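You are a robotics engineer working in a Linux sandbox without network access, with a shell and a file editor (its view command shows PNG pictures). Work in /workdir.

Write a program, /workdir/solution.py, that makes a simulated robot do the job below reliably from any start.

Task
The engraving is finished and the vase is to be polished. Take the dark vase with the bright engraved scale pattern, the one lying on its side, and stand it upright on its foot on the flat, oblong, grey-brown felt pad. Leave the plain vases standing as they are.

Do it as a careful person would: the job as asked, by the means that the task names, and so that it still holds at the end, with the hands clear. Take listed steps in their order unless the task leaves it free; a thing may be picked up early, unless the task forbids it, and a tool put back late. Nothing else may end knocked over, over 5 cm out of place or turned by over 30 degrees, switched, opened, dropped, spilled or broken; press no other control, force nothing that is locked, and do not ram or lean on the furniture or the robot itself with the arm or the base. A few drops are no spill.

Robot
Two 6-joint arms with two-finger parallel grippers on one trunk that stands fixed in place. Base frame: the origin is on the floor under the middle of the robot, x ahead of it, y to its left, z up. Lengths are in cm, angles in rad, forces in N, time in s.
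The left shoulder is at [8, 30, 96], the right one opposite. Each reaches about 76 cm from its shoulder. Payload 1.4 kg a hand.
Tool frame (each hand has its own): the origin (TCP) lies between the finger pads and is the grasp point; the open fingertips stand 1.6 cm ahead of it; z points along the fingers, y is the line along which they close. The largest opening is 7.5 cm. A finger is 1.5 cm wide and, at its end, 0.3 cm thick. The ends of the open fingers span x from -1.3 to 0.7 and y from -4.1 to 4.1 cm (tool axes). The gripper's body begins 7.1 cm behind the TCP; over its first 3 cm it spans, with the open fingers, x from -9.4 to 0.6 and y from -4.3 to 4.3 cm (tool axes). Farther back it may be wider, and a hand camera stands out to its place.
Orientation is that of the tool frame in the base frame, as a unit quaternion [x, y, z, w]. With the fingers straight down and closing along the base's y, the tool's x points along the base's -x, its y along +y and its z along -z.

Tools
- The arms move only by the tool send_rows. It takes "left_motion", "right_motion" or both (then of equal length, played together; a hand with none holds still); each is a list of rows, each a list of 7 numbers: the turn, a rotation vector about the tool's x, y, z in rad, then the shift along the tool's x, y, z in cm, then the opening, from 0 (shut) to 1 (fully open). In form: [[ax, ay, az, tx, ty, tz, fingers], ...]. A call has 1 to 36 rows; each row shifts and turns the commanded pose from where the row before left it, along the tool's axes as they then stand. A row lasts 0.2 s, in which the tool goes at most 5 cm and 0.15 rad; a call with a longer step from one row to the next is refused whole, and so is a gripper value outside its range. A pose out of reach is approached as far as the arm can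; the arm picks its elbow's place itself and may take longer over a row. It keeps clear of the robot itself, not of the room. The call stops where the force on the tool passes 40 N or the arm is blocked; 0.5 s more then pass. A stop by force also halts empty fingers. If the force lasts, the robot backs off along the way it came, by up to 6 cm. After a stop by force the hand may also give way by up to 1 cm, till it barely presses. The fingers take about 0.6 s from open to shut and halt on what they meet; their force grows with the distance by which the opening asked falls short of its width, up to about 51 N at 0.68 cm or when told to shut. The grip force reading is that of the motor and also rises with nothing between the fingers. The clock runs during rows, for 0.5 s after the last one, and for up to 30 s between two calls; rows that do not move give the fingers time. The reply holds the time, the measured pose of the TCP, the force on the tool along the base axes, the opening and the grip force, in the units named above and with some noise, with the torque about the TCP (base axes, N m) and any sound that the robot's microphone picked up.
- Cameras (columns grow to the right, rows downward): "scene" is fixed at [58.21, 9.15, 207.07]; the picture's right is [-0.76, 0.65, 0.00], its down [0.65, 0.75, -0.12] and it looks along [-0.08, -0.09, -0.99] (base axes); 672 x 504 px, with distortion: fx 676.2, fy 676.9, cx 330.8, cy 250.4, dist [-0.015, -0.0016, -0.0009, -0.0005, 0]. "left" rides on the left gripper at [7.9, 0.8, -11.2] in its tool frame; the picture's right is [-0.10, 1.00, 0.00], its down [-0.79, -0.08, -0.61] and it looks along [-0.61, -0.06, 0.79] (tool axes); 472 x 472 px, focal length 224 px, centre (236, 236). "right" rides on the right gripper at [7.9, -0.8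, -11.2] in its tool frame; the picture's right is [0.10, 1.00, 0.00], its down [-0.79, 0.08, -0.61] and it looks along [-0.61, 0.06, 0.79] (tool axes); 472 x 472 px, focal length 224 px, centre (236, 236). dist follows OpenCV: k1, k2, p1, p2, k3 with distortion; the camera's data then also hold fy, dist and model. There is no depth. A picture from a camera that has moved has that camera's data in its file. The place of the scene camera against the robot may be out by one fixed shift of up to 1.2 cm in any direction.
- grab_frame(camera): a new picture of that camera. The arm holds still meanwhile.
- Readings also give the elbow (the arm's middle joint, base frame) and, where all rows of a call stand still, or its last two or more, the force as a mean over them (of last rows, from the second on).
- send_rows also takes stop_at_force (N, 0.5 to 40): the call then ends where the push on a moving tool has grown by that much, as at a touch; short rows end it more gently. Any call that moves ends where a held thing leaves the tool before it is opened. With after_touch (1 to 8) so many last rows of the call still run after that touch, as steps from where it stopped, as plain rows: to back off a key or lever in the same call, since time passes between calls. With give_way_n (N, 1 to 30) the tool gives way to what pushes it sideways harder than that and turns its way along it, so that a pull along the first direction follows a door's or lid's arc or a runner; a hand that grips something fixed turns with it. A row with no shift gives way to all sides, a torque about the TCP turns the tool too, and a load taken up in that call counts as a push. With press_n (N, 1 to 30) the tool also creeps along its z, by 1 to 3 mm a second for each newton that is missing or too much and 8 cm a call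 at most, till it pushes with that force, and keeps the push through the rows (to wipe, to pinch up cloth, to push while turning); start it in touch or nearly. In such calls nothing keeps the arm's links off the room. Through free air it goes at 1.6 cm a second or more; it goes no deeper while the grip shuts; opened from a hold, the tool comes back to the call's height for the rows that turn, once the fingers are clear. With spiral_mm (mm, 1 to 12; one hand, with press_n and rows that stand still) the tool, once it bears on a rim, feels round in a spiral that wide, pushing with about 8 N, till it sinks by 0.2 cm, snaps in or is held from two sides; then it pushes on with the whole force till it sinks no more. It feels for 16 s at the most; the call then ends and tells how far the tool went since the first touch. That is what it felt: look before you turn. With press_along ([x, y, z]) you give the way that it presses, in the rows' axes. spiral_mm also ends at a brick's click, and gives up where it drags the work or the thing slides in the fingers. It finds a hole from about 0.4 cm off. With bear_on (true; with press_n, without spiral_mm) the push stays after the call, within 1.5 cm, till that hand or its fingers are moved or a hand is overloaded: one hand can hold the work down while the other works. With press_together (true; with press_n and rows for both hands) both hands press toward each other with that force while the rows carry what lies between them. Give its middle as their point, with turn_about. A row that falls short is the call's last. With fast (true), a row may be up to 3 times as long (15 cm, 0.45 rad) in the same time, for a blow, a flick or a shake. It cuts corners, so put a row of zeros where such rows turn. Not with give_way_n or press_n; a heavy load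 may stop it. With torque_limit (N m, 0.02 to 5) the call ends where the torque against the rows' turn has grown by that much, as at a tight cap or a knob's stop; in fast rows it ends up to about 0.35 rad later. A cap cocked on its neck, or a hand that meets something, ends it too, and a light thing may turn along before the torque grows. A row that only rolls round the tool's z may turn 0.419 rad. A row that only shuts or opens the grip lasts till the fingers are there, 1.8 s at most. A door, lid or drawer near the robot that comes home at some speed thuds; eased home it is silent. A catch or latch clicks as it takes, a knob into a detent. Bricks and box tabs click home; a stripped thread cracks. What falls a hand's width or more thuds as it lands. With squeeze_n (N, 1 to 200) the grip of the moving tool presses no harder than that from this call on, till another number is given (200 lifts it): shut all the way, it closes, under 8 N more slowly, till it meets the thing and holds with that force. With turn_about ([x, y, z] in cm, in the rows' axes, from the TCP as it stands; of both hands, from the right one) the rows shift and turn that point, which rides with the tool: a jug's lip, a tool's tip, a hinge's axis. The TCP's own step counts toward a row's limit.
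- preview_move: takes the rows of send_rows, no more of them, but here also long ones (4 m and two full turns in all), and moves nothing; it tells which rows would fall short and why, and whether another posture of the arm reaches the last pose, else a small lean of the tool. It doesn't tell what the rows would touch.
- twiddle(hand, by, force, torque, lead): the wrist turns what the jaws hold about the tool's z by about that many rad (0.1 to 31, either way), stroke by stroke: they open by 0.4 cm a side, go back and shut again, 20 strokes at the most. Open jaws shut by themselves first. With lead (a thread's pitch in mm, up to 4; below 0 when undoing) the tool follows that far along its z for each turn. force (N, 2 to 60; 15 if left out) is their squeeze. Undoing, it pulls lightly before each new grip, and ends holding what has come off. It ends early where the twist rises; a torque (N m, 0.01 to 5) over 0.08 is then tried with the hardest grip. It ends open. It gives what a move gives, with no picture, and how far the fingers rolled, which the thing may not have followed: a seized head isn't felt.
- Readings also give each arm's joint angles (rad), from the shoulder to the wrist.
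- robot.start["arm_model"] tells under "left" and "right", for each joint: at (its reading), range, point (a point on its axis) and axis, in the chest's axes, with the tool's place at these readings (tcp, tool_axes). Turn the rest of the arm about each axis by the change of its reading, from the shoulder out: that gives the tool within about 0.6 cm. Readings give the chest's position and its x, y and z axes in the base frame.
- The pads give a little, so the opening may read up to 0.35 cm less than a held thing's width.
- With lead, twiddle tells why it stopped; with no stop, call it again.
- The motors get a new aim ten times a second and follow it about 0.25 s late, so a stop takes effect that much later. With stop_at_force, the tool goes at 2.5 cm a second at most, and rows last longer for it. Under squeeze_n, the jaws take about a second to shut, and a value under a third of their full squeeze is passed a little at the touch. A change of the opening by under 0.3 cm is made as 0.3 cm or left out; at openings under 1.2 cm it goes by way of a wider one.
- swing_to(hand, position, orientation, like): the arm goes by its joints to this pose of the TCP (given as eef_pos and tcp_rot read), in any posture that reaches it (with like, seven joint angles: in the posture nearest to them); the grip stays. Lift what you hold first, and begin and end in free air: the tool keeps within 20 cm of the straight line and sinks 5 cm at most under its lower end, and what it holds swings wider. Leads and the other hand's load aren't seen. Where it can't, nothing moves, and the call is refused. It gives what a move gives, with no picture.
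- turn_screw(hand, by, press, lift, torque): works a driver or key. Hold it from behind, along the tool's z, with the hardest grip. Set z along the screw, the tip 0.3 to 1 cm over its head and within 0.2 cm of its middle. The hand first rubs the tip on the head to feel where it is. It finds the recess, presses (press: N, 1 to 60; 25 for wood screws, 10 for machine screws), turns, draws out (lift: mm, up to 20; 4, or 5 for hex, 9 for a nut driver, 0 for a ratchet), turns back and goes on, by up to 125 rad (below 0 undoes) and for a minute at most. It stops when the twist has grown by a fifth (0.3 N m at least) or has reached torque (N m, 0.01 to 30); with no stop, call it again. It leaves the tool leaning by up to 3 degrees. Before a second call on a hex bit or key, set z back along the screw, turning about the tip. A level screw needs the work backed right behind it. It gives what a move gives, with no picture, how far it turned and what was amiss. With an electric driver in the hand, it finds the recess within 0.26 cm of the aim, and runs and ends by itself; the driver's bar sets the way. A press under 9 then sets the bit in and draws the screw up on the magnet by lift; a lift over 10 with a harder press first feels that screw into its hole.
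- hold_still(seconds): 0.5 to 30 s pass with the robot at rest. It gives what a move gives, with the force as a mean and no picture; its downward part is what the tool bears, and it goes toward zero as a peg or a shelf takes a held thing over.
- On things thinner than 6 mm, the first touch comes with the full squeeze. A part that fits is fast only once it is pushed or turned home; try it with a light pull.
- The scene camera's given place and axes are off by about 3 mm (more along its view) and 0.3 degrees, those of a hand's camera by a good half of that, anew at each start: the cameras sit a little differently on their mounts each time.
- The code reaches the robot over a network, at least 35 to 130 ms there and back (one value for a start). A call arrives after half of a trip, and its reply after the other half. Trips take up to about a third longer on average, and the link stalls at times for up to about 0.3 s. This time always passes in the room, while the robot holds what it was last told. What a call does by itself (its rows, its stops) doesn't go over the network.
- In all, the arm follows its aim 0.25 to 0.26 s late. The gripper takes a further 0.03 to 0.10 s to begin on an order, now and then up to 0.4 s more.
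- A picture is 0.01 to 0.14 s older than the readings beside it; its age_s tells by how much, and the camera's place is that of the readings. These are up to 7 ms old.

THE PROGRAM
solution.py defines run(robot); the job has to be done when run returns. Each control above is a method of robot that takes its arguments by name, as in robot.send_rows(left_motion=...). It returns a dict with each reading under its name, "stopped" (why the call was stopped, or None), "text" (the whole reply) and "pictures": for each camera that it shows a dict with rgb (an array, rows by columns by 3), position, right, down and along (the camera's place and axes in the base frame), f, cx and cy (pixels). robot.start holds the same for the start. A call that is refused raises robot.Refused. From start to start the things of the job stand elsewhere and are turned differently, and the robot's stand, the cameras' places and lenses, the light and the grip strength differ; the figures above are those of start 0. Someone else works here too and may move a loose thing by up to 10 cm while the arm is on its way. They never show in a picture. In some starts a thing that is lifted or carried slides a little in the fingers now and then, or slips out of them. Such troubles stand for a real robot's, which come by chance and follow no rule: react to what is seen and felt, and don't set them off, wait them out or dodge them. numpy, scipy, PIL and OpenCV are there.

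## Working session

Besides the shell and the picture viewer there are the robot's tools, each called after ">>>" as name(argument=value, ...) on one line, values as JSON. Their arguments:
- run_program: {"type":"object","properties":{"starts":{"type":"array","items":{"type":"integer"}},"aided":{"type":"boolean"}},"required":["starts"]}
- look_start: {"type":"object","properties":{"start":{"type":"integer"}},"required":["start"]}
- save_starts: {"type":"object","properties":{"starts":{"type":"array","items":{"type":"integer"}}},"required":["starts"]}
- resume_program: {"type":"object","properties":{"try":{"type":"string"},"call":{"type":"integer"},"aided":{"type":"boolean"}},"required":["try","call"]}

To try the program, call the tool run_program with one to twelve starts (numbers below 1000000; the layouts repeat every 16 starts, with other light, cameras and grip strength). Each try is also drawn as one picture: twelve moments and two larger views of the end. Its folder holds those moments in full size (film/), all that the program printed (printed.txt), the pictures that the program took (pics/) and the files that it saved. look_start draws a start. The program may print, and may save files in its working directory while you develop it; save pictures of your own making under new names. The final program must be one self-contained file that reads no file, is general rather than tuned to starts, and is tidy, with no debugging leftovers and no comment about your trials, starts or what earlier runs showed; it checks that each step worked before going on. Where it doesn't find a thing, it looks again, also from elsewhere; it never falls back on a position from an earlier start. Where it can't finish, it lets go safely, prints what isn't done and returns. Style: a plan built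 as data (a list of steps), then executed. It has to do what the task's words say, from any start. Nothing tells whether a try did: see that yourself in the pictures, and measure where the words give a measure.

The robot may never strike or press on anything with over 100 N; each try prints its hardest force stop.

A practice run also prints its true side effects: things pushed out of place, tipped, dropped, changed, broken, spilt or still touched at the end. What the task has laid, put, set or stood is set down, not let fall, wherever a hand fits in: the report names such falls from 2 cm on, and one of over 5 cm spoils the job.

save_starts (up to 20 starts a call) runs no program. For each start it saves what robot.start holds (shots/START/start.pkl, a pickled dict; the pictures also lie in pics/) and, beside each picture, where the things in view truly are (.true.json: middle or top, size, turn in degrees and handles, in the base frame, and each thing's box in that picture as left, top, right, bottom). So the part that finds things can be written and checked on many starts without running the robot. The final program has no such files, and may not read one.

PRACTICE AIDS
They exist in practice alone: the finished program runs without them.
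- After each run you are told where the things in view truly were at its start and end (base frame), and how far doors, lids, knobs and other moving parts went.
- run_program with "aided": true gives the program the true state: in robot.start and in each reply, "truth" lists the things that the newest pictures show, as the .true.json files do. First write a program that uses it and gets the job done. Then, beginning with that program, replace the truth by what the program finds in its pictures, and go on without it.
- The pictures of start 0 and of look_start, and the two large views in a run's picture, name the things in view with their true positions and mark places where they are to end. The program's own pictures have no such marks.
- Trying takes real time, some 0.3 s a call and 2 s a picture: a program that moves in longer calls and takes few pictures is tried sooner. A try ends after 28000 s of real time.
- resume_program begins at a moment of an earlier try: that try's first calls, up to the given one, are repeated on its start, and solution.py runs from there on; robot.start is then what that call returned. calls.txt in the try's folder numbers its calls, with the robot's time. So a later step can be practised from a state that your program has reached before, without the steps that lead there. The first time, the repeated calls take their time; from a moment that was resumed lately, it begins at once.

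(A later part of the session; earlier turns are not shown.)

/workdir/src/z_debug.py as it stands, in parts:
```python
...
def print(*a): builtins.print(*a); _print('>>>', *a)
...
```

>>> run_program(starts=[30000,30001,30002,30003,30004,30005,30006,30007,30008,30009,30010,30011])

```text
start 30000: the program ran to its end; ended at 98 s after 67 calls; force stops 0; side effects: none; picture: runs/021_start30000/film.png
truly, at the start (base frame, cm): engraved vase middle [59.8, 16.4, 92.3], turned -58.0 degrees; felt pad middle [65.1, -14.8, 73.1]; earphone case ring middle [75.1, 24.9, 72.9], turned to -0.0 degrees (shut 0.0, open 75.0); earphone case middle [78.3, 25.3, 73.2], turned -162.0 degrees; earphone case lid middle [79.2, 22.8, 73.7], turned to 28.0 degrees (shut 0.0, open 100.0)
truly, at the end (base frame, cm): engraved vase middle [65.8, -15.1, 94.2], turned -85.0 degrees; felt pad middle [65.1, -14.8, 73.1]
truly, parts that move: earphone case ring turns from 0 (shut) to 75 (open) degrees: -0 at the start, -0 to -0 on the way, -0 at the end; earphone case lid turns from 0 (shut) to 100 (open) degrees: 28 at the start, 28 to 28 on the way, 28 at the end
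The engraved vase stands upright on the felt pad.

start 30001: the program ran to its end; ended at 165 s after 114 calls; force stops 0; side effects: none; picture: runs/021_start30001/film.png
truly, at the start (base frame, cm): engraved vase middle [68.8, 21.3, 92.3], turned -85.0 degrees; felt pad middle [65.1, -19.8, 73.1]; earphone case middle [78.3, 20.3, 73.2], turned -162.0 degrees; earphone case lid middle [79.2, 17.8, 73.7], turned to 28.0 degrees (shut 0.0, open 100.0)
truly, at the end (base frame, cm): engraved vase middle [66.1, -19.6, 94.2], turned -121.0 degrees; felt pad middle [65.0, -19.8, 73.1]
truly, parts that move: earphone case lid turns from 0 (shut) to 100 (open) degrees: 28 at the start, 28 to 28 on the way, 28 at the end
The engraved vase stands upright on the felt pad.

start 30002: the program ran to its end; ended at 96 s after 65 calls; force stops 0; side effects: none; picture: runs/021_start30002/film.png
truly, at the start (base frame, cm): engraved vase middle [53.6, 7.7, 92.3], turned -86.0 degrees; felt pad middle [60.1, -19.8, 73.1]; earphone case middle [73.3, 20.3, 73.2], turned -162.0 degrees; earphone case lid middle [74.2, 17.8, 73.7], turned to 28.0 degrees (shut 0.0, open 100.0)
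truly, at the end (base frame, cm): engraved vase middle [60.7, -19.8, 94.2], turned -115.0 degrees; felt pad middle [60.1, -19.8, 73.1]
truly, parts that move: earphone case lid turns from 0 (shut) to 100 (open) degrees: 28 at the start, 28 to 28 on the way, 28 at the end
The engraved vase stands upright on the felt pad.

start 30003: the program ran to its end; ended at 98 s after 67 calls; force stops 0; side effects: none; picture: runs/021_start30003/film.png
truly, at the start (base frame, cm): engraved vase middle [57.8, 16.7, 92.3], turned 79.0 degrees; felt pad middle [65.1, -14.8, 73.1]; earphone case middle [78.3, 25.3, 73.2], turned -162.0 degrees; earphone case lid middle [79.2, 22.8, 73.7], turned to 28.0 degrees (shut 0.0, open 100.0)
truly, at the end (base frame, cm): engraved vase middle [65.7, -15.4, 94.2], turned 51.0 degrees; felt pad middle [65.1, -14.8, 73.1]
truly, parts that move: earphone case lid turns from 0 (shut) to 100 (open) degrees: 28 at the start, 28 to 28 on the way, 28 at the end
The engraved vase stands upright on the felt pad.

start 30004: the program ran to its end; ended at 94 s after 64 calls; force stops 0; side effects: none; picture: runs/021_start30004/film.png
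truly, at the start (base frame, cm): engraved vase middle [52.5, 12.6, 92.3], turned 59.0 degrees; felt pad middle [60.1, -19.8, 73.1]; earphone case middle [73.3, 20.3, 73.2], turned -162.0 degrees; earphone case lid middle [74.2, 17.8, 73.7], turned to 28.0 degrees (shut 0.0, open 100.0)
truly, at the end (base frame, cm): engraved vase middle [60.7, -19.6, 94.2], turned 25.0 degrees; felt pad middle [60.0, -19.8, 73.1]
truly, parts that move: earphone case lid turns from 0 (shut) to 100 (open) degrees: 28 at the start, 28 to 28 on the way, 28 at the end
The engraved vase stands upright on the felt pad.

start 30005: the program ran to its end; ended at 88 s after 60 calls; force stops 0; side effects: none; picture: runs/021_start30005/film.png
truly, at the start (base frame, cm): engraved vase middle [61.5, 2.1, 92.3], turned -68.0 degrees; felt pad middle [65.1, -19.8, 73.1]; earphone case middle [78.3, 20.3, 73.2], turned -162.0 degrees; earphone case lid middle [79.2, 17.8, 73.7], turned to 28.0 degrees (shut 0.0, open 100.0)
truly, at the end (base frame, cm): engraved vase middle [65.3, -19.8, 94.2], turned -89.0 degrees; felt pad middle [65.0, -19.8, 73.1]
truly, parts that move: earphone case lid turns from 0 (shut) to 100 (open) degrees: 28 at the start, 28 to 28 on the way, 28 at the end
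The engraved vase stands upright on the felt pad.

start 30006: the program ran to its end; ended at 85 s after 59 calls; force stops 0; side effects: none; picture: runs/021_start30006/film.png
truly, at the start (base frame, cm): engraved vase middle [61.4, 5.6, 92.3], turned -105.0 degrees; felt pad middle [65.1, -14.8, 73.1]; earphone case middle [78.3, 25.3, 73.2], turned -162.0 degrees; earphone case lid middle [79.2, 22.8, 73.7], turned to 28.0 degrees (shut 0.0, open 100.0)
truly, at the end (base frame, cm): engraved vase middle [66.3, -15.5, 94.2], turned -124.0 degrees; felt pad middle [65.0, -14.8, 73.1]
truly, parts that move: earphone case lid turns from 0 (shut) to 100 (open) degrees: 28 at the start, 28 to 28 on the way, 28 at the end
The engraved vase stands upright on the felt pad.

start 30007: the program ran to its end; ended at 88 s after 60 calls; force stops 0; side effects: none; picture: runs/021_start30007/film.png
truly, at the start (base frame, cm): engraved vase middle [69.0, 8.7, 92.3], turned 126.0 degrees; felt pad middle [65.1, -14.8, 73.1]; earphone case ring middle [75.1, 24.9, 72.9], turned to -0.0 degrees (shut 0.0, open 75.0); earphone case middle [78.3, 25.3, 73.2], turned -162.0 degrees; earphone case lid middle [79.2, 22.8, 73.7], turned to 28.0 degrees (shut 0.0, open 100.0)
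truly, at the end (base frame, cm): engraved vase middle [65.2, -14.4, 94.2], turned 109.0 degrees; felt pad middle [65.1, -14.8, 73.1]
truly, parts that move: earphone case ring turns from 0 (shut) to 75 (open) degrees: -0 at the start, -0 to -0 on the way, -0 at the end; earphone case lid turns from 0 (shut) to 100 (open) degrees: 28 at the start, 28 to 28 on the way, 28 at the end
The engraved vase stands upright on the felt pad.

start 30008: the program ran to its end; ended at 96 s after 65 calls; force stops 0; side effects: none; picture: runs/021_start30008/film.png
truly, at the start (base frame, cm): engraved vase middle [63.8, 10.3, 92.3], turned 47.0 degrees; felt pad middle [70.1, -14.8, 73.1]
truly, at the end (base frame, cm): engraved vase middle [71.2, -14.5, 94.2], turned 25.0 degrees; felt pad middle [70.1, -14.8, 73.1]
truly, parts that move: earphone case lid turns from 0 (shut) to 100 (open) degrees: 28 at the start, 28 to 28 on the way, 28 at the end
The engraved vase stands upright on the felt pad.

start 30009: the program ran to its end; ended at 102 s after 68 calls; force stops 0; side effects: none; picture: runs/021_start30009/film.png
truly, at the start (base frame, cm): engraved vase middle [75.9, 14.3, 92.3], turned -91.0 degrees; felt pad middle [70.1, -9.8, 73.1]
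truly, at the end (base frame, cm): engraved vase middle [69.6, -9.7, 94.2], turned -112.0 degrees; felt pad middle [70.1, -9.8, 73.1]
truly, parts that move: earphone case lid turns from 0 (shut) to 100 (open) degrees: 28 at the start, 28 to 28 on the way, 28 at the end; earphone case lid turns from 0 (shut) to 100 (open) degrees: 28 at the start, 28 to 28 on the way, 28 at the end; earphone case lid turns from 0 (shut) to 100 (open) degrees: -0 at the start, -0 to -0 on the way, -0 at the end
The engraved vase stands upright on the felt pad.

start 30010: the program ran to its end; ended at 96 s after 68 calls; force stops 0; side effects: none; picture: runs/021_start30010/film.png
truly, at the start (base frame, cm): engraved vase middle [66.7, 21.9, 92.3], turned -87.0 degrees; felt pad middle [65.1, -14.8, 73.1]; earphone case middle [78.3, 25.4, 73.2], turned -162.0 degrees; earphone case lid middle [79.2, 22.8, 73.7], turned to 28.0 degrees (shut 0.0, open 100.0)
truly, at the end (base frame, cm): engraved vase middle [65.3, -15.2, 94.2], turned -116.0 degrees; felt pad middle [65.1, -14.8, 73.1]
truly, parts that move: earphone case lid turns from 0 (shut) to 100 (open) degrees: 28 at the start, 28 to 28 on the way, 28 at the end; earphone case lid turns from 0 (shut) to 100 (open) degrees: 28 at the start, 28 to 28 on the way, 28 at the end; earphone case lid turns from 0 (shut) to 100 (open) degrees: -0 at the start, -0 to -0 on the way, -0 at the end
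The engraved vase stands upright on the felt pad.

start 30011: the program ran to its end; ended at 109 s after 72 calls; force stops 0; side effects: none; picture: runs/021_start30011/film.png
truly, at the start (base frame, cm): engraved vase middle [61.3, 32.2, 92.3], turned 37.0 degrees; felt pad middle [65.1, -9.8, 73.1]; earphone case ring middle [75.1, 29.9, 72.9], turned to -0.0 degrees (shut 0.0, open 75.0); earphone case middle [78.3, 30.3, 73.2], turned -162.0 degrees; earphone case lid middle [79.2, 27.8, 73.7], turned to 28.0 degrees (shut 0.0, open 100.0)
truly, at the end (base frame, cm): engraved vase middle [64.5, -9.7, 94.2], turned 2.0 degrees; felt pad middle [65.1, -9.8, 73.1]
truly, parts that move: earphone case ring turns from 0 (shut) to 75 (open) degrees: -0 at the start, -0 to -0 on the way, -0 at the end; earphone case lid turns from 0 (shut) to 100 (open) degrees: 28 at the start, 28 to 28 on the way, 28 at the end; earphone case lid turns from 0 (shut) to 100 (open) degrees: 28 at the start, 28 to 28 on the way, 28 at the end; earphone case lid turns from 0 (shut) to 100 (open) degrees: -0 at the start, -0 to -0 on the way, -0 at the end
The engraved vase stands upright on the felt pad.
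```

```bash
cd /workdir; md5sum solution.py dev/solution_v2.py; cat dev/ends.py; python dev/ends.py '021_*'; ls -la pics/ends.png dev/pics/ends.png 2>/dev/null; cat runs/021_*/printed.txt | sort | uniq -c
```

```text
335d5284a9b0cdfeebc5f177b1e45391  solution.py
335d5284a9b0cdfeebc5f177b1e45391  dev/solution_v2.py
"""ends.py pattern: the two large end views of each run -> pics/ends.png"""
import sys,glob,cv2,numpy as np
ims=[]
for f in sorted(glob.glob(f'/workdir/runs/{sys.argv[1]}/film.png')):
    im=cv2.imread(f)[600:]
    im=np.hstack([im[:,50:590],im[:,760:1160]])
    im=cv2.resize(im,(620,264),interpolation=cv2.INTER_AREA)
    cv2.putText(im,f.split('/')[-2][4:],(4,16),0,.55,(0,255,255),2); ims.append(im)
while len(ims)%3: ims.append(0*ims[0])
cv2.imwrite('/workdir/pics/ends.png',np.vstack([np.hstack(ims[k:k+3]) for k in range(0,len(ims),3)]))
-rw-r--r-- 1 agent agent 2645719 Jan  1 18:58 pics/ends.png
     12 The engraved vase stands upright on the felt pad.
```

View /workdir/pics/ends.png

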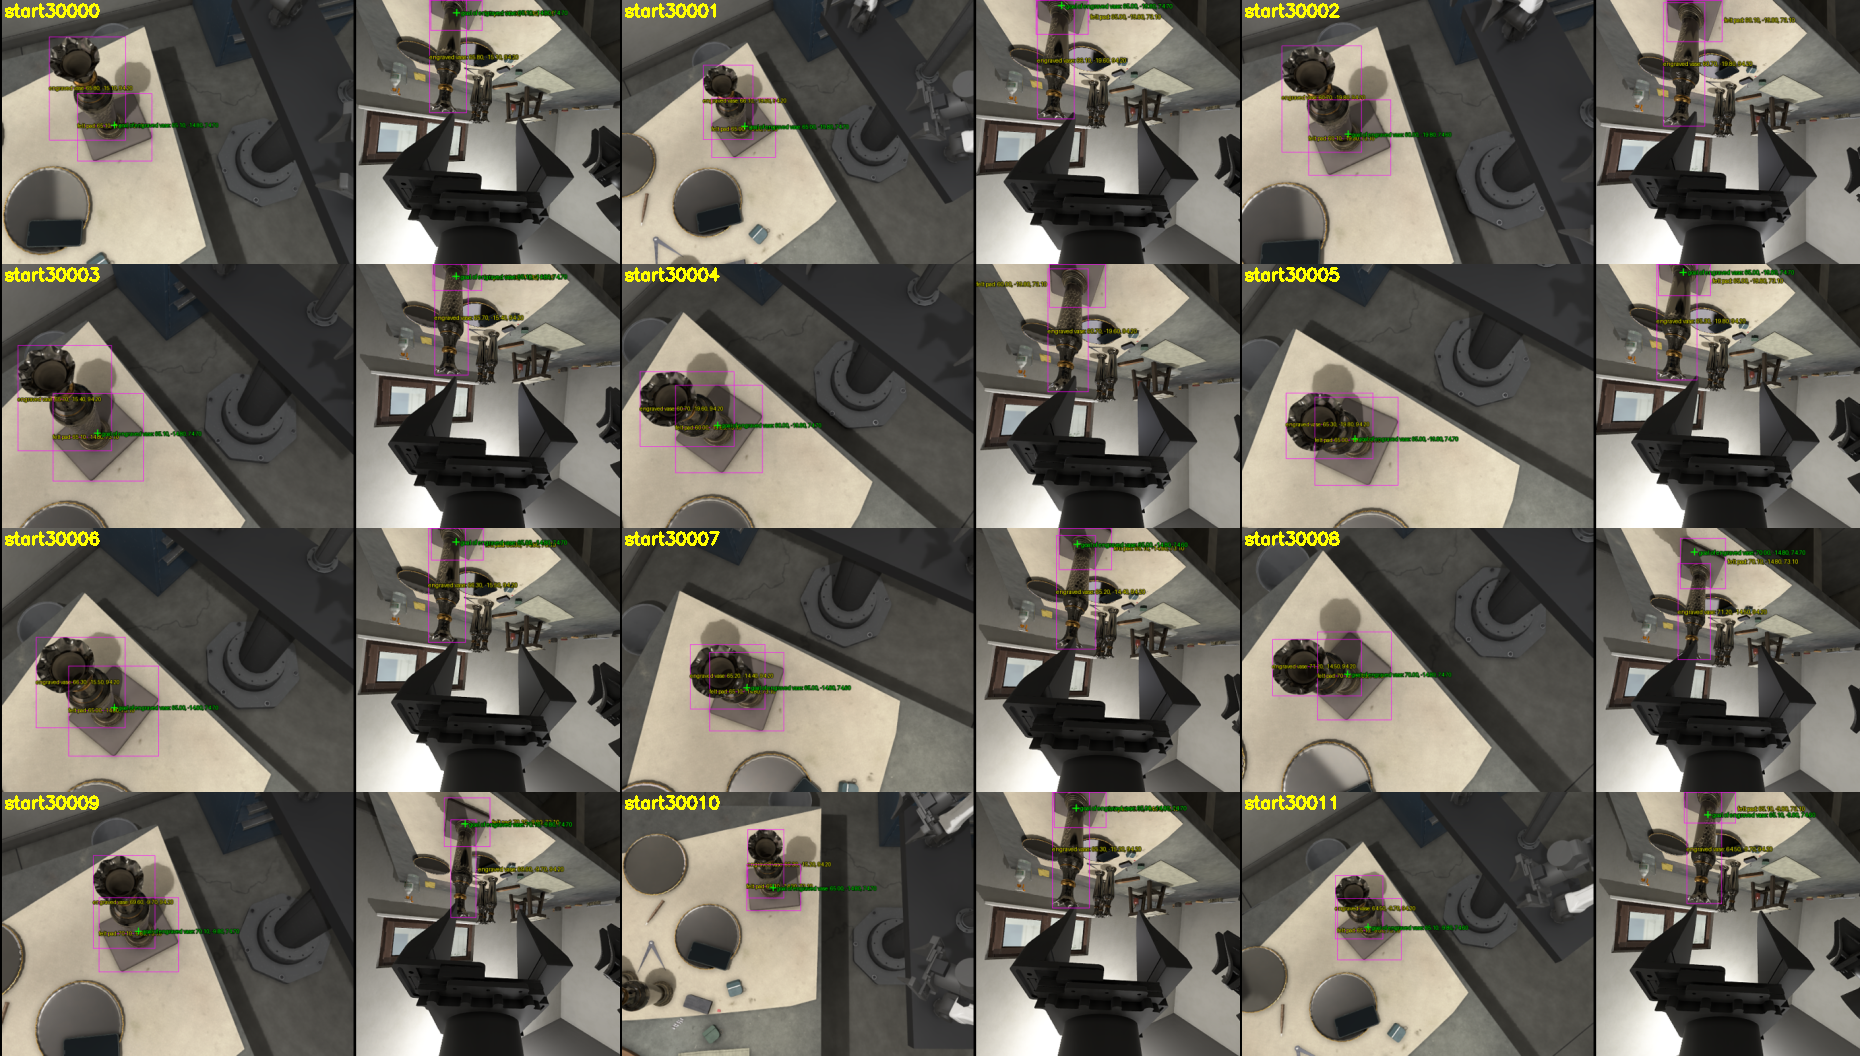

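>>> run_program(starts=[30012,30013,30014,30015,41217,41221,41222,41225,652348,652349,652350,652351])

```text
start 30012: the program ran to its end; ended at 93 s after 62 calls; force stops 0; side effects: none; picture: runs/022_start30012/film.png
truly, at the start (base frame, cm): engraved vase middle [57.2, 19.9, 92.3], turned 79.0 degrees; felt pad middle [65.1, -9.8, 73.1]; earphone case ring middle [75.1, 29.9, 72.9], turned to -0.0 degrees (shut 0.0, open 75.0); earphone case middle [78.3, 30.3, 73.2], turned -162.0 degrees; earphone case lid middle [79.2, 27.8, 73.7], turned to 28.0 degrees (shut 0.0, open 100.0)
truly, at the end (base frame, cm): engraved vase middle [65.2, -9.9, 94.2], turned 57.0 degrees; felt pad middle [65.0, -9.8, 73.1]
truly, parts that move: earphone case ring turns from 0 (shut) to 75 (open) degrees: -0 at the start, -0 to -0 on the way, -0 at the end; earphone case lid turns from 0 (shut) to 100 (open) degrees: 28 at the start, 28 to 28 on the way, 28 at the end
The engraved vase stands upright on the felt pad.

start 30013: the program ran to its end; ended at 93 s after 62 calls; force stops 0; side effects: none; picture: runs/022_start30013/film.png
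truly, at the start (base frame, cm): engraved vase middle [58.7, 18.1, 92.3], turned 93.0 degrees; felt pad middle [65.1, -14.8, 73.1]; earphone case middle [78.3, 25.3, 73.2], turned -162.0 degrees; earphone case lid middle [79.2, 22.8, 73.7], turned to 28.0 degrees (shut 0.0, open 100.0)
truly, at the end (base frame, cm): engraved vase middle [65.6, -14.9, 94.2], turned 69.0 degrees; felt pad middle [65.1, -14.8, 73.1]
truly, parts that move: earphone case lid turns from 0 (shut) to 100 (open) degrees: 28 at the start, 28 to 28 on the way, 28 at the end
The engraved vase stands upright on the felt pad.

start 30014: the program ran to its end; ended at 96 s after 67 calls; force stops 0; side effects: none; picture: runs/022_start30014/film.png
truly, at the start (base frame, cm): engraved vase middle [57.7, 14.8, 92.3], turned -113.0 degrees; felt pad middle [60.1, -14.8, 73.1]; earphone case middle [73.3, 25.3, 73.2], turned -162.0 degrees; earphone case lid middle [74.2, 22.8, 73.7], turned to 28.0 degrees (shut 0.0, open 100.0); bit of red wax middle [79.4, 32.7, 72.4], turned -90.0 degrees
truly, at the end (base frame, cm): engraved vase middle [60.4, -14.7, 94.2], turned -138.0 degrees; felt pad middle [60.1, -14.8, 73.1]
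truly, parts that move: earphone case lid turns from 0 (shut) to 100 (open) degrees: 28 at the start, 28 to 28 on the way, 28 at the end; earphone case lid turns from 0 (shut) to 100 (open) degrees: 28 at the start, 28 to 28 on the way, 28 at the end; earphone case lid turns from 0 (shut) to 100 (open) degrees: -0 at the start, -0 to -0 on the way, -0 at the end
The engraved vase stands upright on the felt pad.

start 30015: the program ran to its end; ended at 92 s after 62 calls; force stops 0; side effects: none; picture: runs/022_start30015/film.png
truly, at the start (base frame, cm): engraved vase middle [65.7, 7.9, 92.3], turned 87.0 degrees; felt pad middle [70.1, -14.8, 73.1]
truly, at the end (base frame, cm): engraved vase middle [70.6, -15.3, 94.2], turned 66.0 degrees; felt pad middle [70.1, -14.8, 73.1]
truly, parts that move: earphone case lid turns from 0 (shut) to 100 (open) degrees: 28 at the start, 28 to 28 on the way, 28 at the end
The engraved vase stands upright on the felt pad.

start 41217: the program ran to its end; ended at 183 s after 119 calls; force stops 0; side effects: none; picture: runs/022_start41217/film.png
truly, at the start (base frame, cm): engraved vase middle [68.8, 21.3, 92.3], turned -85.0 degrees; felt pad middle [65.1, -19.8, 73.1]; earphone case middle [78.3, 20.3, 73.2], turned -162.0 degrees; earphone case lid middle [79.2, 17.8, 73.7], turned to 28.0 degrees (shut 0.0, open 100.0)
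truly, at the end (base frame, cm): engraved vase middle [65.0, -19.4, 94.2], turned -129.0 degrees; felt pad middle [65.0, -19.8, 73.1]
truly, parts that move: earphone case lid turns from 0 (shut) to 100 (open) degrees: 28 at the start, 28 to 28 on the way, 28 at the end; earphone case ring turns from 0 (shut) to 75 (open) degrees: -0 at the start, -0 to -0 on the way, -0 at the end
The engraved vase stands upright on the felt pad.

start 41221: the program ran to its end; ended at 95 s after 62 calls; force stops 0; side effects: none; picture: runs/022_start41221/film.png
truly, at the start (base frame, cm): engraved vase middle [61.5, 2.1, 92.3], turned -68.0 degrees; felt pad middle [65.1, -19.8, 73.1]; earphone case middle [78.3, 20.3, 73.2], turned -162.0 degrees; earphone case lid middle [79.2, 17.8, 73.7], turned to 28.0 degrees (shut 0.0, open 100.0)
truly, at the end (base frame, cm): engraved vase middle [64.7, -21.0, 94.2], turned -87.0 degrees; felt pad middle [65.1, -19.8, 73.1]
truly, parts that move: earphone case lid turns from 0 (shut) to 100 (open) degrees: 28 at the start, 28 to 28 on the way, 28 at the end
The engraved vase stands upright on the felt pad.

start 41222: the program ran to its end; ended at 85 s after 61 calls; force stops 0; side effects: none; picture: runs/022_start41222/film.png
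truly, at the start (base frame, cm): engraved vase middle [61.4, 5.6, 92.3], turned -105.0 degrees; felt pad middle [65.1, -14.8, 73.1]; earphone case middle [78.3, 25.3, 73.2], turned -162.0 degrees; earphone case lid middle [79.2, 22.8, 73.7], turned to 28.0 degrees (shut 0.0, open 100.0)
truly, at the end (base frame, cm): engraved vase middle [66.0, -15.5, 94.2], turned -126.0 degrees; felt pad middle [65.0, -14.8, 73.1]
truly, parts that move: earphone case lid turns from 0 (shut) to 100 (open) degrees: 28 at the start, 28 to 28 on the way, 28 at the end
The engraved vase stands upright on the felt pad.

start 41225: the program ran to its end; ended at 90 s after 61 calls; force stops 0; side effects: none; picture: runs/022_start41225/film.png
truly, at the start (base frame, cm): engraved vase middle [75.9, 14.3, 92.3], turned -91.0 degrees; felt pad middle [70.1, -9.8, 73.1]
truly, at the end (base frame, cm): engraved vase middle [69.4, -8.9, 94.2], turned -112.0 degrees; felt pad middle [70.1, -9.8, 73.1]
truly, parts that move: earphone case lid turns from 0 (shut) to 100 (open) degrees: 28 at the start, 28 to 28 on the way, 28 at the end; earphone case lid turns from 0 (shut) to 100 (open) degrees: 28 at the start, 28 to 28 on the way, 28 at the end; earphone case lid turns from 0 (shut) to 100 (open) degrees: -0 at the start, -0 to -0 on the way, -0 at the end
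The engraved vase stands upright on the felt pad.

start 652348: the program ran to its end; ended at 94 s after 68 calls; force stops 0; side effects: none; picture: runs/022_start652348/film.png
truly, at the start (base frame, cm): engraved vase middle [57.2, 19.9, 92.3], turned 79.0 degrees; felt pad middle [65.1, -9.8, 73.1]; earphone case ring middle [75.1, 29.9, 72.9], turned to -0.0 degrees (shut 0.0, open 75.0); earphone case middle [78.3, 30.3, 73.2], turned -162.0 degrees; earphone case lid middle [79.2, 27.8, 73.7], turned to 28.0 degrees (shut 0.0, open 100.0)
truly, at the end (base frame, cm): engraved vase middle [65.5, -9.0, 94.2], turned 57.0 degrees; felt pad middle [65.1, -9.8, 73.1]
truly, parts that move: earphone case ring turns from 0 (shut) to 75 (open) degrees: -0 at the start, -0 to -0 on the way, -0 at the end; earphone case lid turns from 0 (shut) to 100 (open) degrees: 28 at the start, 28 to 28 on the way, 28 at the end
The engraved vase stands upright on the felt pad.

start 652349: the program ran to its end; ended at 112 s after 75 calls; force stops 0; side effects: none; picture: runs/022_start652349/film.png
truly, at the start (base frame, cm): engraved vase middle [58.7, 18.1, 92.3], turned 93.0 degrees; felt pad middle [65.1, -14.8, 73.1]; earphone case middle [78.3, 25.3, 73.2], turned -162.0 degrees; earphone case lid middle [79.2, 22.8, 73.7], turned to 28.0 degrees (shut 0.0, open 100.0)
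truly, at the end (base frame, cm): engraved vase middle [65.4, -14.7, 94.2], turned 65.0 degrees; felt pad middle [65.0, -14.8, 73.1]
truly, parts that move: earphone case lid turns from 0 (shut) to 100 (open) degrees: 28 at the start, 28 to 28 on the way, 28 at the end
The engraved vase stands upright on the felt pad.

start 652350: the program ran to its end; ended at 95 s after 67 calls; force stops 0; side effects: none; picture: runs/022_start652350/film.png
truly, at the start (base frame, cm): engraved vase middle [57.7, 14.8, 92.3], turned -113.0 degrees; felt pad middle [60.1, -14.8, 73.1]; earphone case ring middle [70.1, 24.9, 72.9], turned to -0.0 degrees (shut 0.0, open 75.0); earphone case middle [73.3, 25.3, 73.2], turned -162.0 degrees; earphone case lid middle [74.2, 22.8, 73.7], turned to 28.0 degrees (shut 0.0, open 100.0)
truly, at the end (base frame, cm): engraved vase middle [60.7, -16.3, 94.2], turned -140.0 degrees; felt pad middle [60.1, -14.8, 73.1]
truly, parts that move: earphone case ring turns from 0 (shut) to 75 (open) degrees: -0 at the start, -0 to -0 on the way, -0 at the end; earphone case lid turns from 0 (shut) to 100 (open) degrees: 28 at the start, 28 to 28 on the way, 28 at the end
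The engraved vase stands upright on the felt pad.

start 652351: the program ran to its end; ended at 88 s after 60 calls; force stops 0; side effects: none; picture: runs/022_start652351/film.png
truly, at the start (base frame, cm): engraved vase middle [65.7, 7.9, 92.3], turned 87.0 degrees; felt pad middle [70.1, -14.8, 73.1]
truly, at the end (base frame, cm): engraved vase middle [71.2, -14.7, 94.2], turned 68.0 degrees; felt pad middle [70.1, -14.8, 73.1]
truly, parts that move: earphone case lid turns from 0 (shut) to 100 (open) degrees: 28 at the start, 28 to 28 on the way, 28 at the end
The engraved vase stands upright on the felt pad.
```

```bash
cd /workdir; python dev/ends.py '022_*'; md5sum solution.py; cat runs/02[12]_*/printed.txt | sort | uniq -c; ls runs/022_start652349 runs/022_start652349/pics | head -70; head -40 runs/022_start652349/calls.txt | cut -c1-200
```

```text
335d5284a9b0cdfeebc5f177b1e45391  solution.py
     24 The engraved vase stands upright on the felt pad.
runs/022_start652349:
calls.txt
film
film.png
pics
printed.txt
solution.py

runs/022_start652349/pics:
000_left.json
000_left.png
000_right.json
000_right.png
000_scene.json
000_scene.png
003_left.json
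003_left.png
004_right.json
004_right.png
005_scene.json
005_scene.png
008_right.json
008_right.png
011_right.json
011_right.png
013_right.json
013_right.png
016_right.json
016_right.png
018_right.json
018_right.png
023_right.json
023_right.png
027_right.json
027_right.png
029_right.json
029_right.png
030_scene.json
030_scene.png
035_right.json
035_right.png
037_right.json
037_right.png
040_right.json
040_right.png
041_scene.json
041_scene.png
043_right.json
043_right.png
044_scene.json
044_scene.png
046_right.json
046_right.png
047_scene.json
047_scene.png
049_right.json
049_right.png
050_scene.json
050_scene.png
052_right.json
052_right.png
055_right.json
055_right.png
056_scene.json
056_scene.png
058_right.json
058_right.png
059_scene.json
059_scene.png
061_right.json
1 1.4 s swing_to
2 2.8 s swing_to
3 2.9 s grab_frame
4 3.1 s grab_frame
5 4.8 s grab_frame
6 7.1 s swing_to
7 8.2 s swing_to
8 8.3 s grab_frame
9 13.5 s send_rows
10 13.6 s grab_frame
11 17.6 s send_rows
12 17.8 s grab_frame
13 21.2 s send_rows
14 21.4 s grab_frame
15 24.7 s send_rows
16 24.8 s grab_frame
17 28.3 s send_rows
18 29.6 s send_rows
19 30.8 s send_rows
20 30.9 s grab_frame
21 33.2 s send_rows
22 34.5 s send_rows
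23 34.6 s grab_frame
24 37.8 s send_rows
25 37.9 s grab_frame
26 39.5 s grab_frame
27 42.4 s send_rows
28 44.1 s send_rows
29 45.5 s send_rows
30 45.7 s grab_frame
31 48.4 s send_rows
32 48.6 s grab_frame
33 51.4 s send_rows
34 51.5 s grab_frame
35 53.1 s grab_frame
36 55.2 s send_rows
37 55.4 s grab_frame
38 56.5 s grab_frame
39 58.9 s send_rows
40 59.0 s grab_frame
```

View /workdir/pics/ends.png

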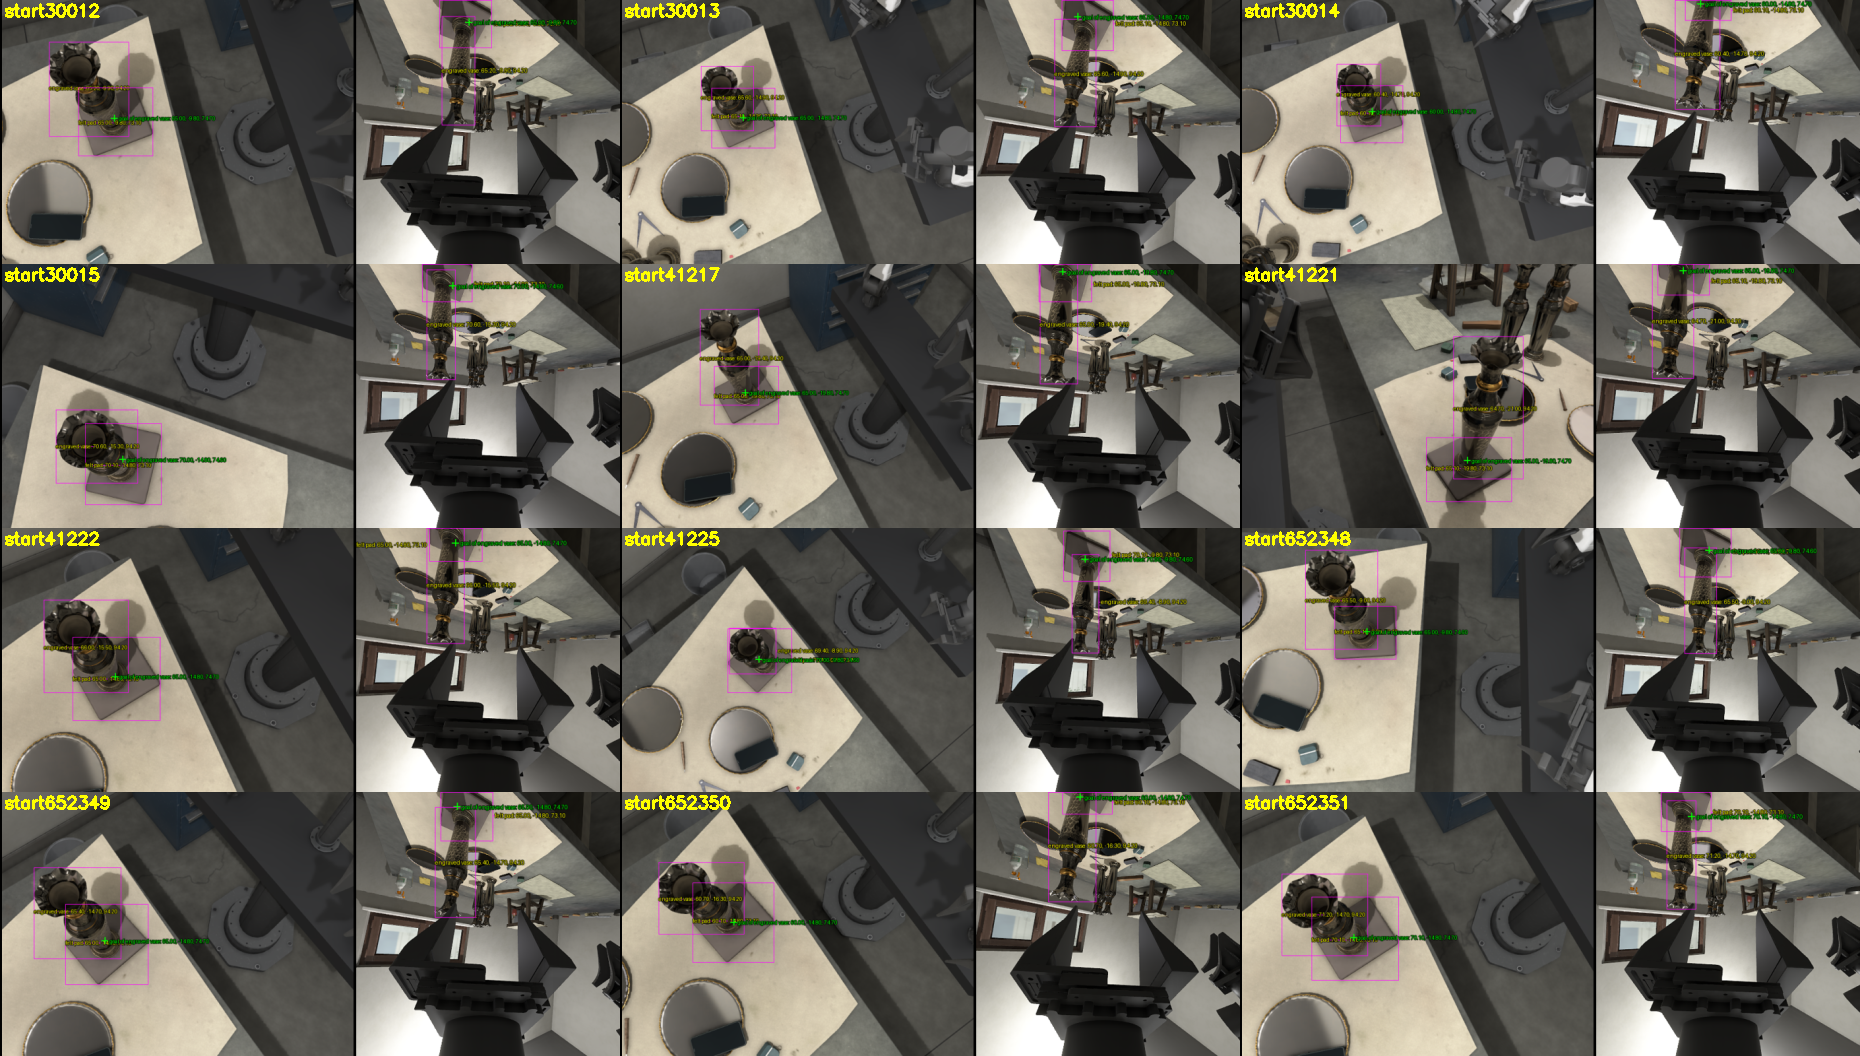

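```bash
cd /workdir; cat > dev/slide_scan.py <<'E'
"""From the saved hand pictures: where the gold bead shows while the vase is held."""
import glob,cv2,numpy as np,os,re
tiles=[]
for d in sorted(glob.glob('/workdir/runs/02[12]_*')):
    pics=sorted((int(os.path.basename(f)[:3]),os.path.basename(f)[4:-4],f) for f in glob.glob(d+'/pics/*.png'))
    pics=[p for p in pics if p[0]>0]
    # a hold begins at a hand picture directly followed by a scene picture, and ends at the next survey
    holds=[];cur=None
    for i,(n,c,f) in enumerate(pics):
        nxt=pics[i+1] if i+1<len(pics) else None
        survey = c=='left' and nxt and nxt[1]=='right' and nxt[0]==n+1
        prev_survey = i and pics[i-1][1]=='left' and c=='right' and pics[i-1][0]==n-1
        if survey and cur: holds.append(cur);cur=None
        if c=='scene' or survey or prev_survey: continue
        if cur is None and nxt and nxt[1]=='scene' and nxt[0]==n+1: cur=[]
        if cur is not None: cur.append(f)
    for h in holds:
        a,b=cv2.imread(h[0]),cv2.imread(h[-1])
        t=np.hstack([x[150:400,150:320] for x in (a,b)])
        t=np.clip(255*(t/255.)**0.7,0,255).astype(np.uint8)
        cv2.putText(t,d.split('start')[-1],(4,16),0,.55,(0,255,255),2);tiles.append(t)
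print(len(tiles))
while len(tiles)%6: tiles.append(0*tiles[0])
cv2.imwrite('/workdir/pics/holds.png',np.vstack([np.hstack(tiles[k:k+6]) for k in range(0,len(tiles),6)]))
E
python dev/slide_scan.py
```

```text
26
```

View /workdir/pics/holds.png

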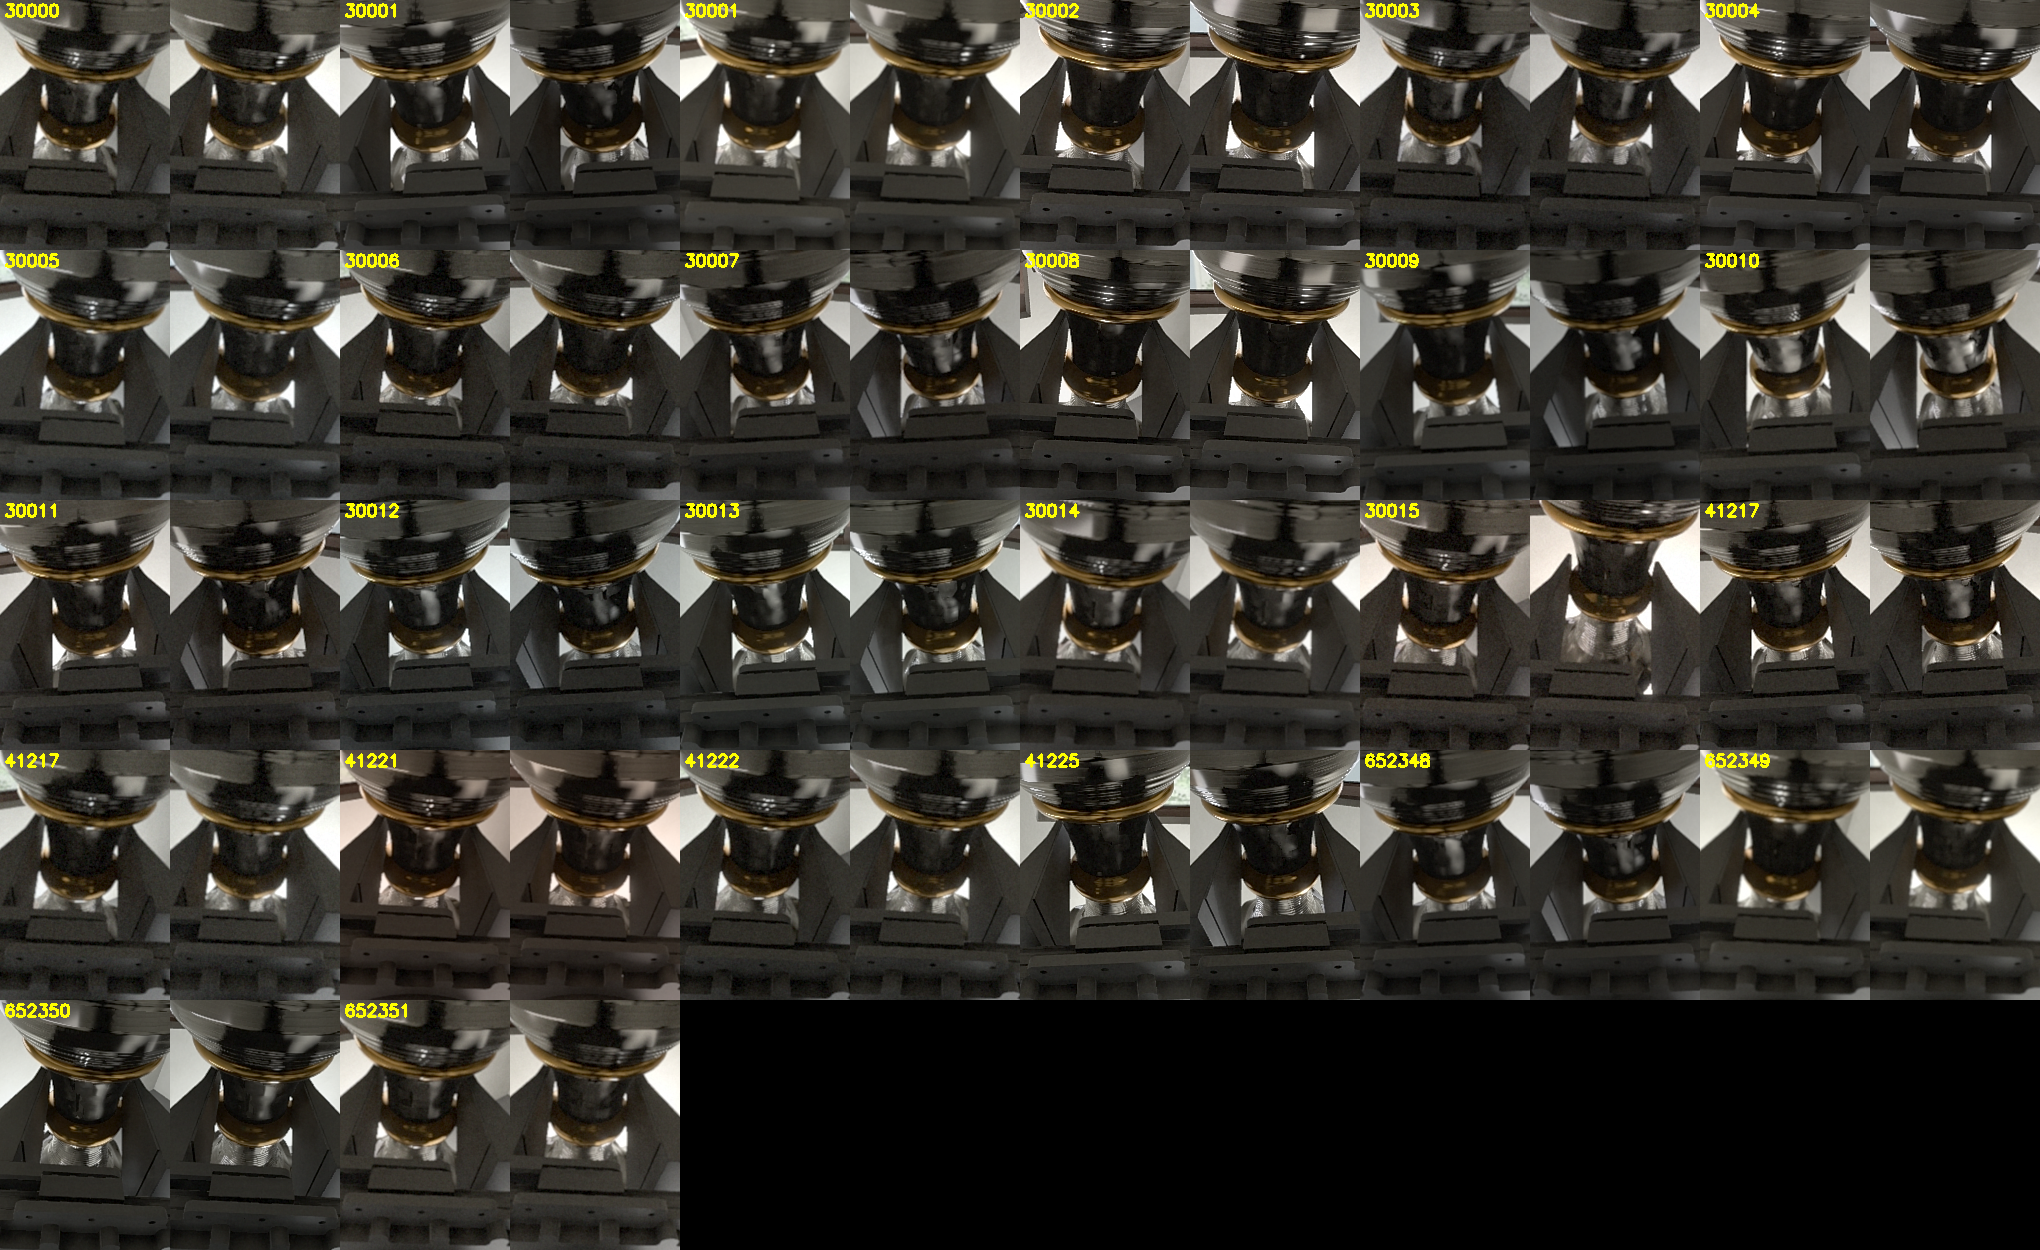

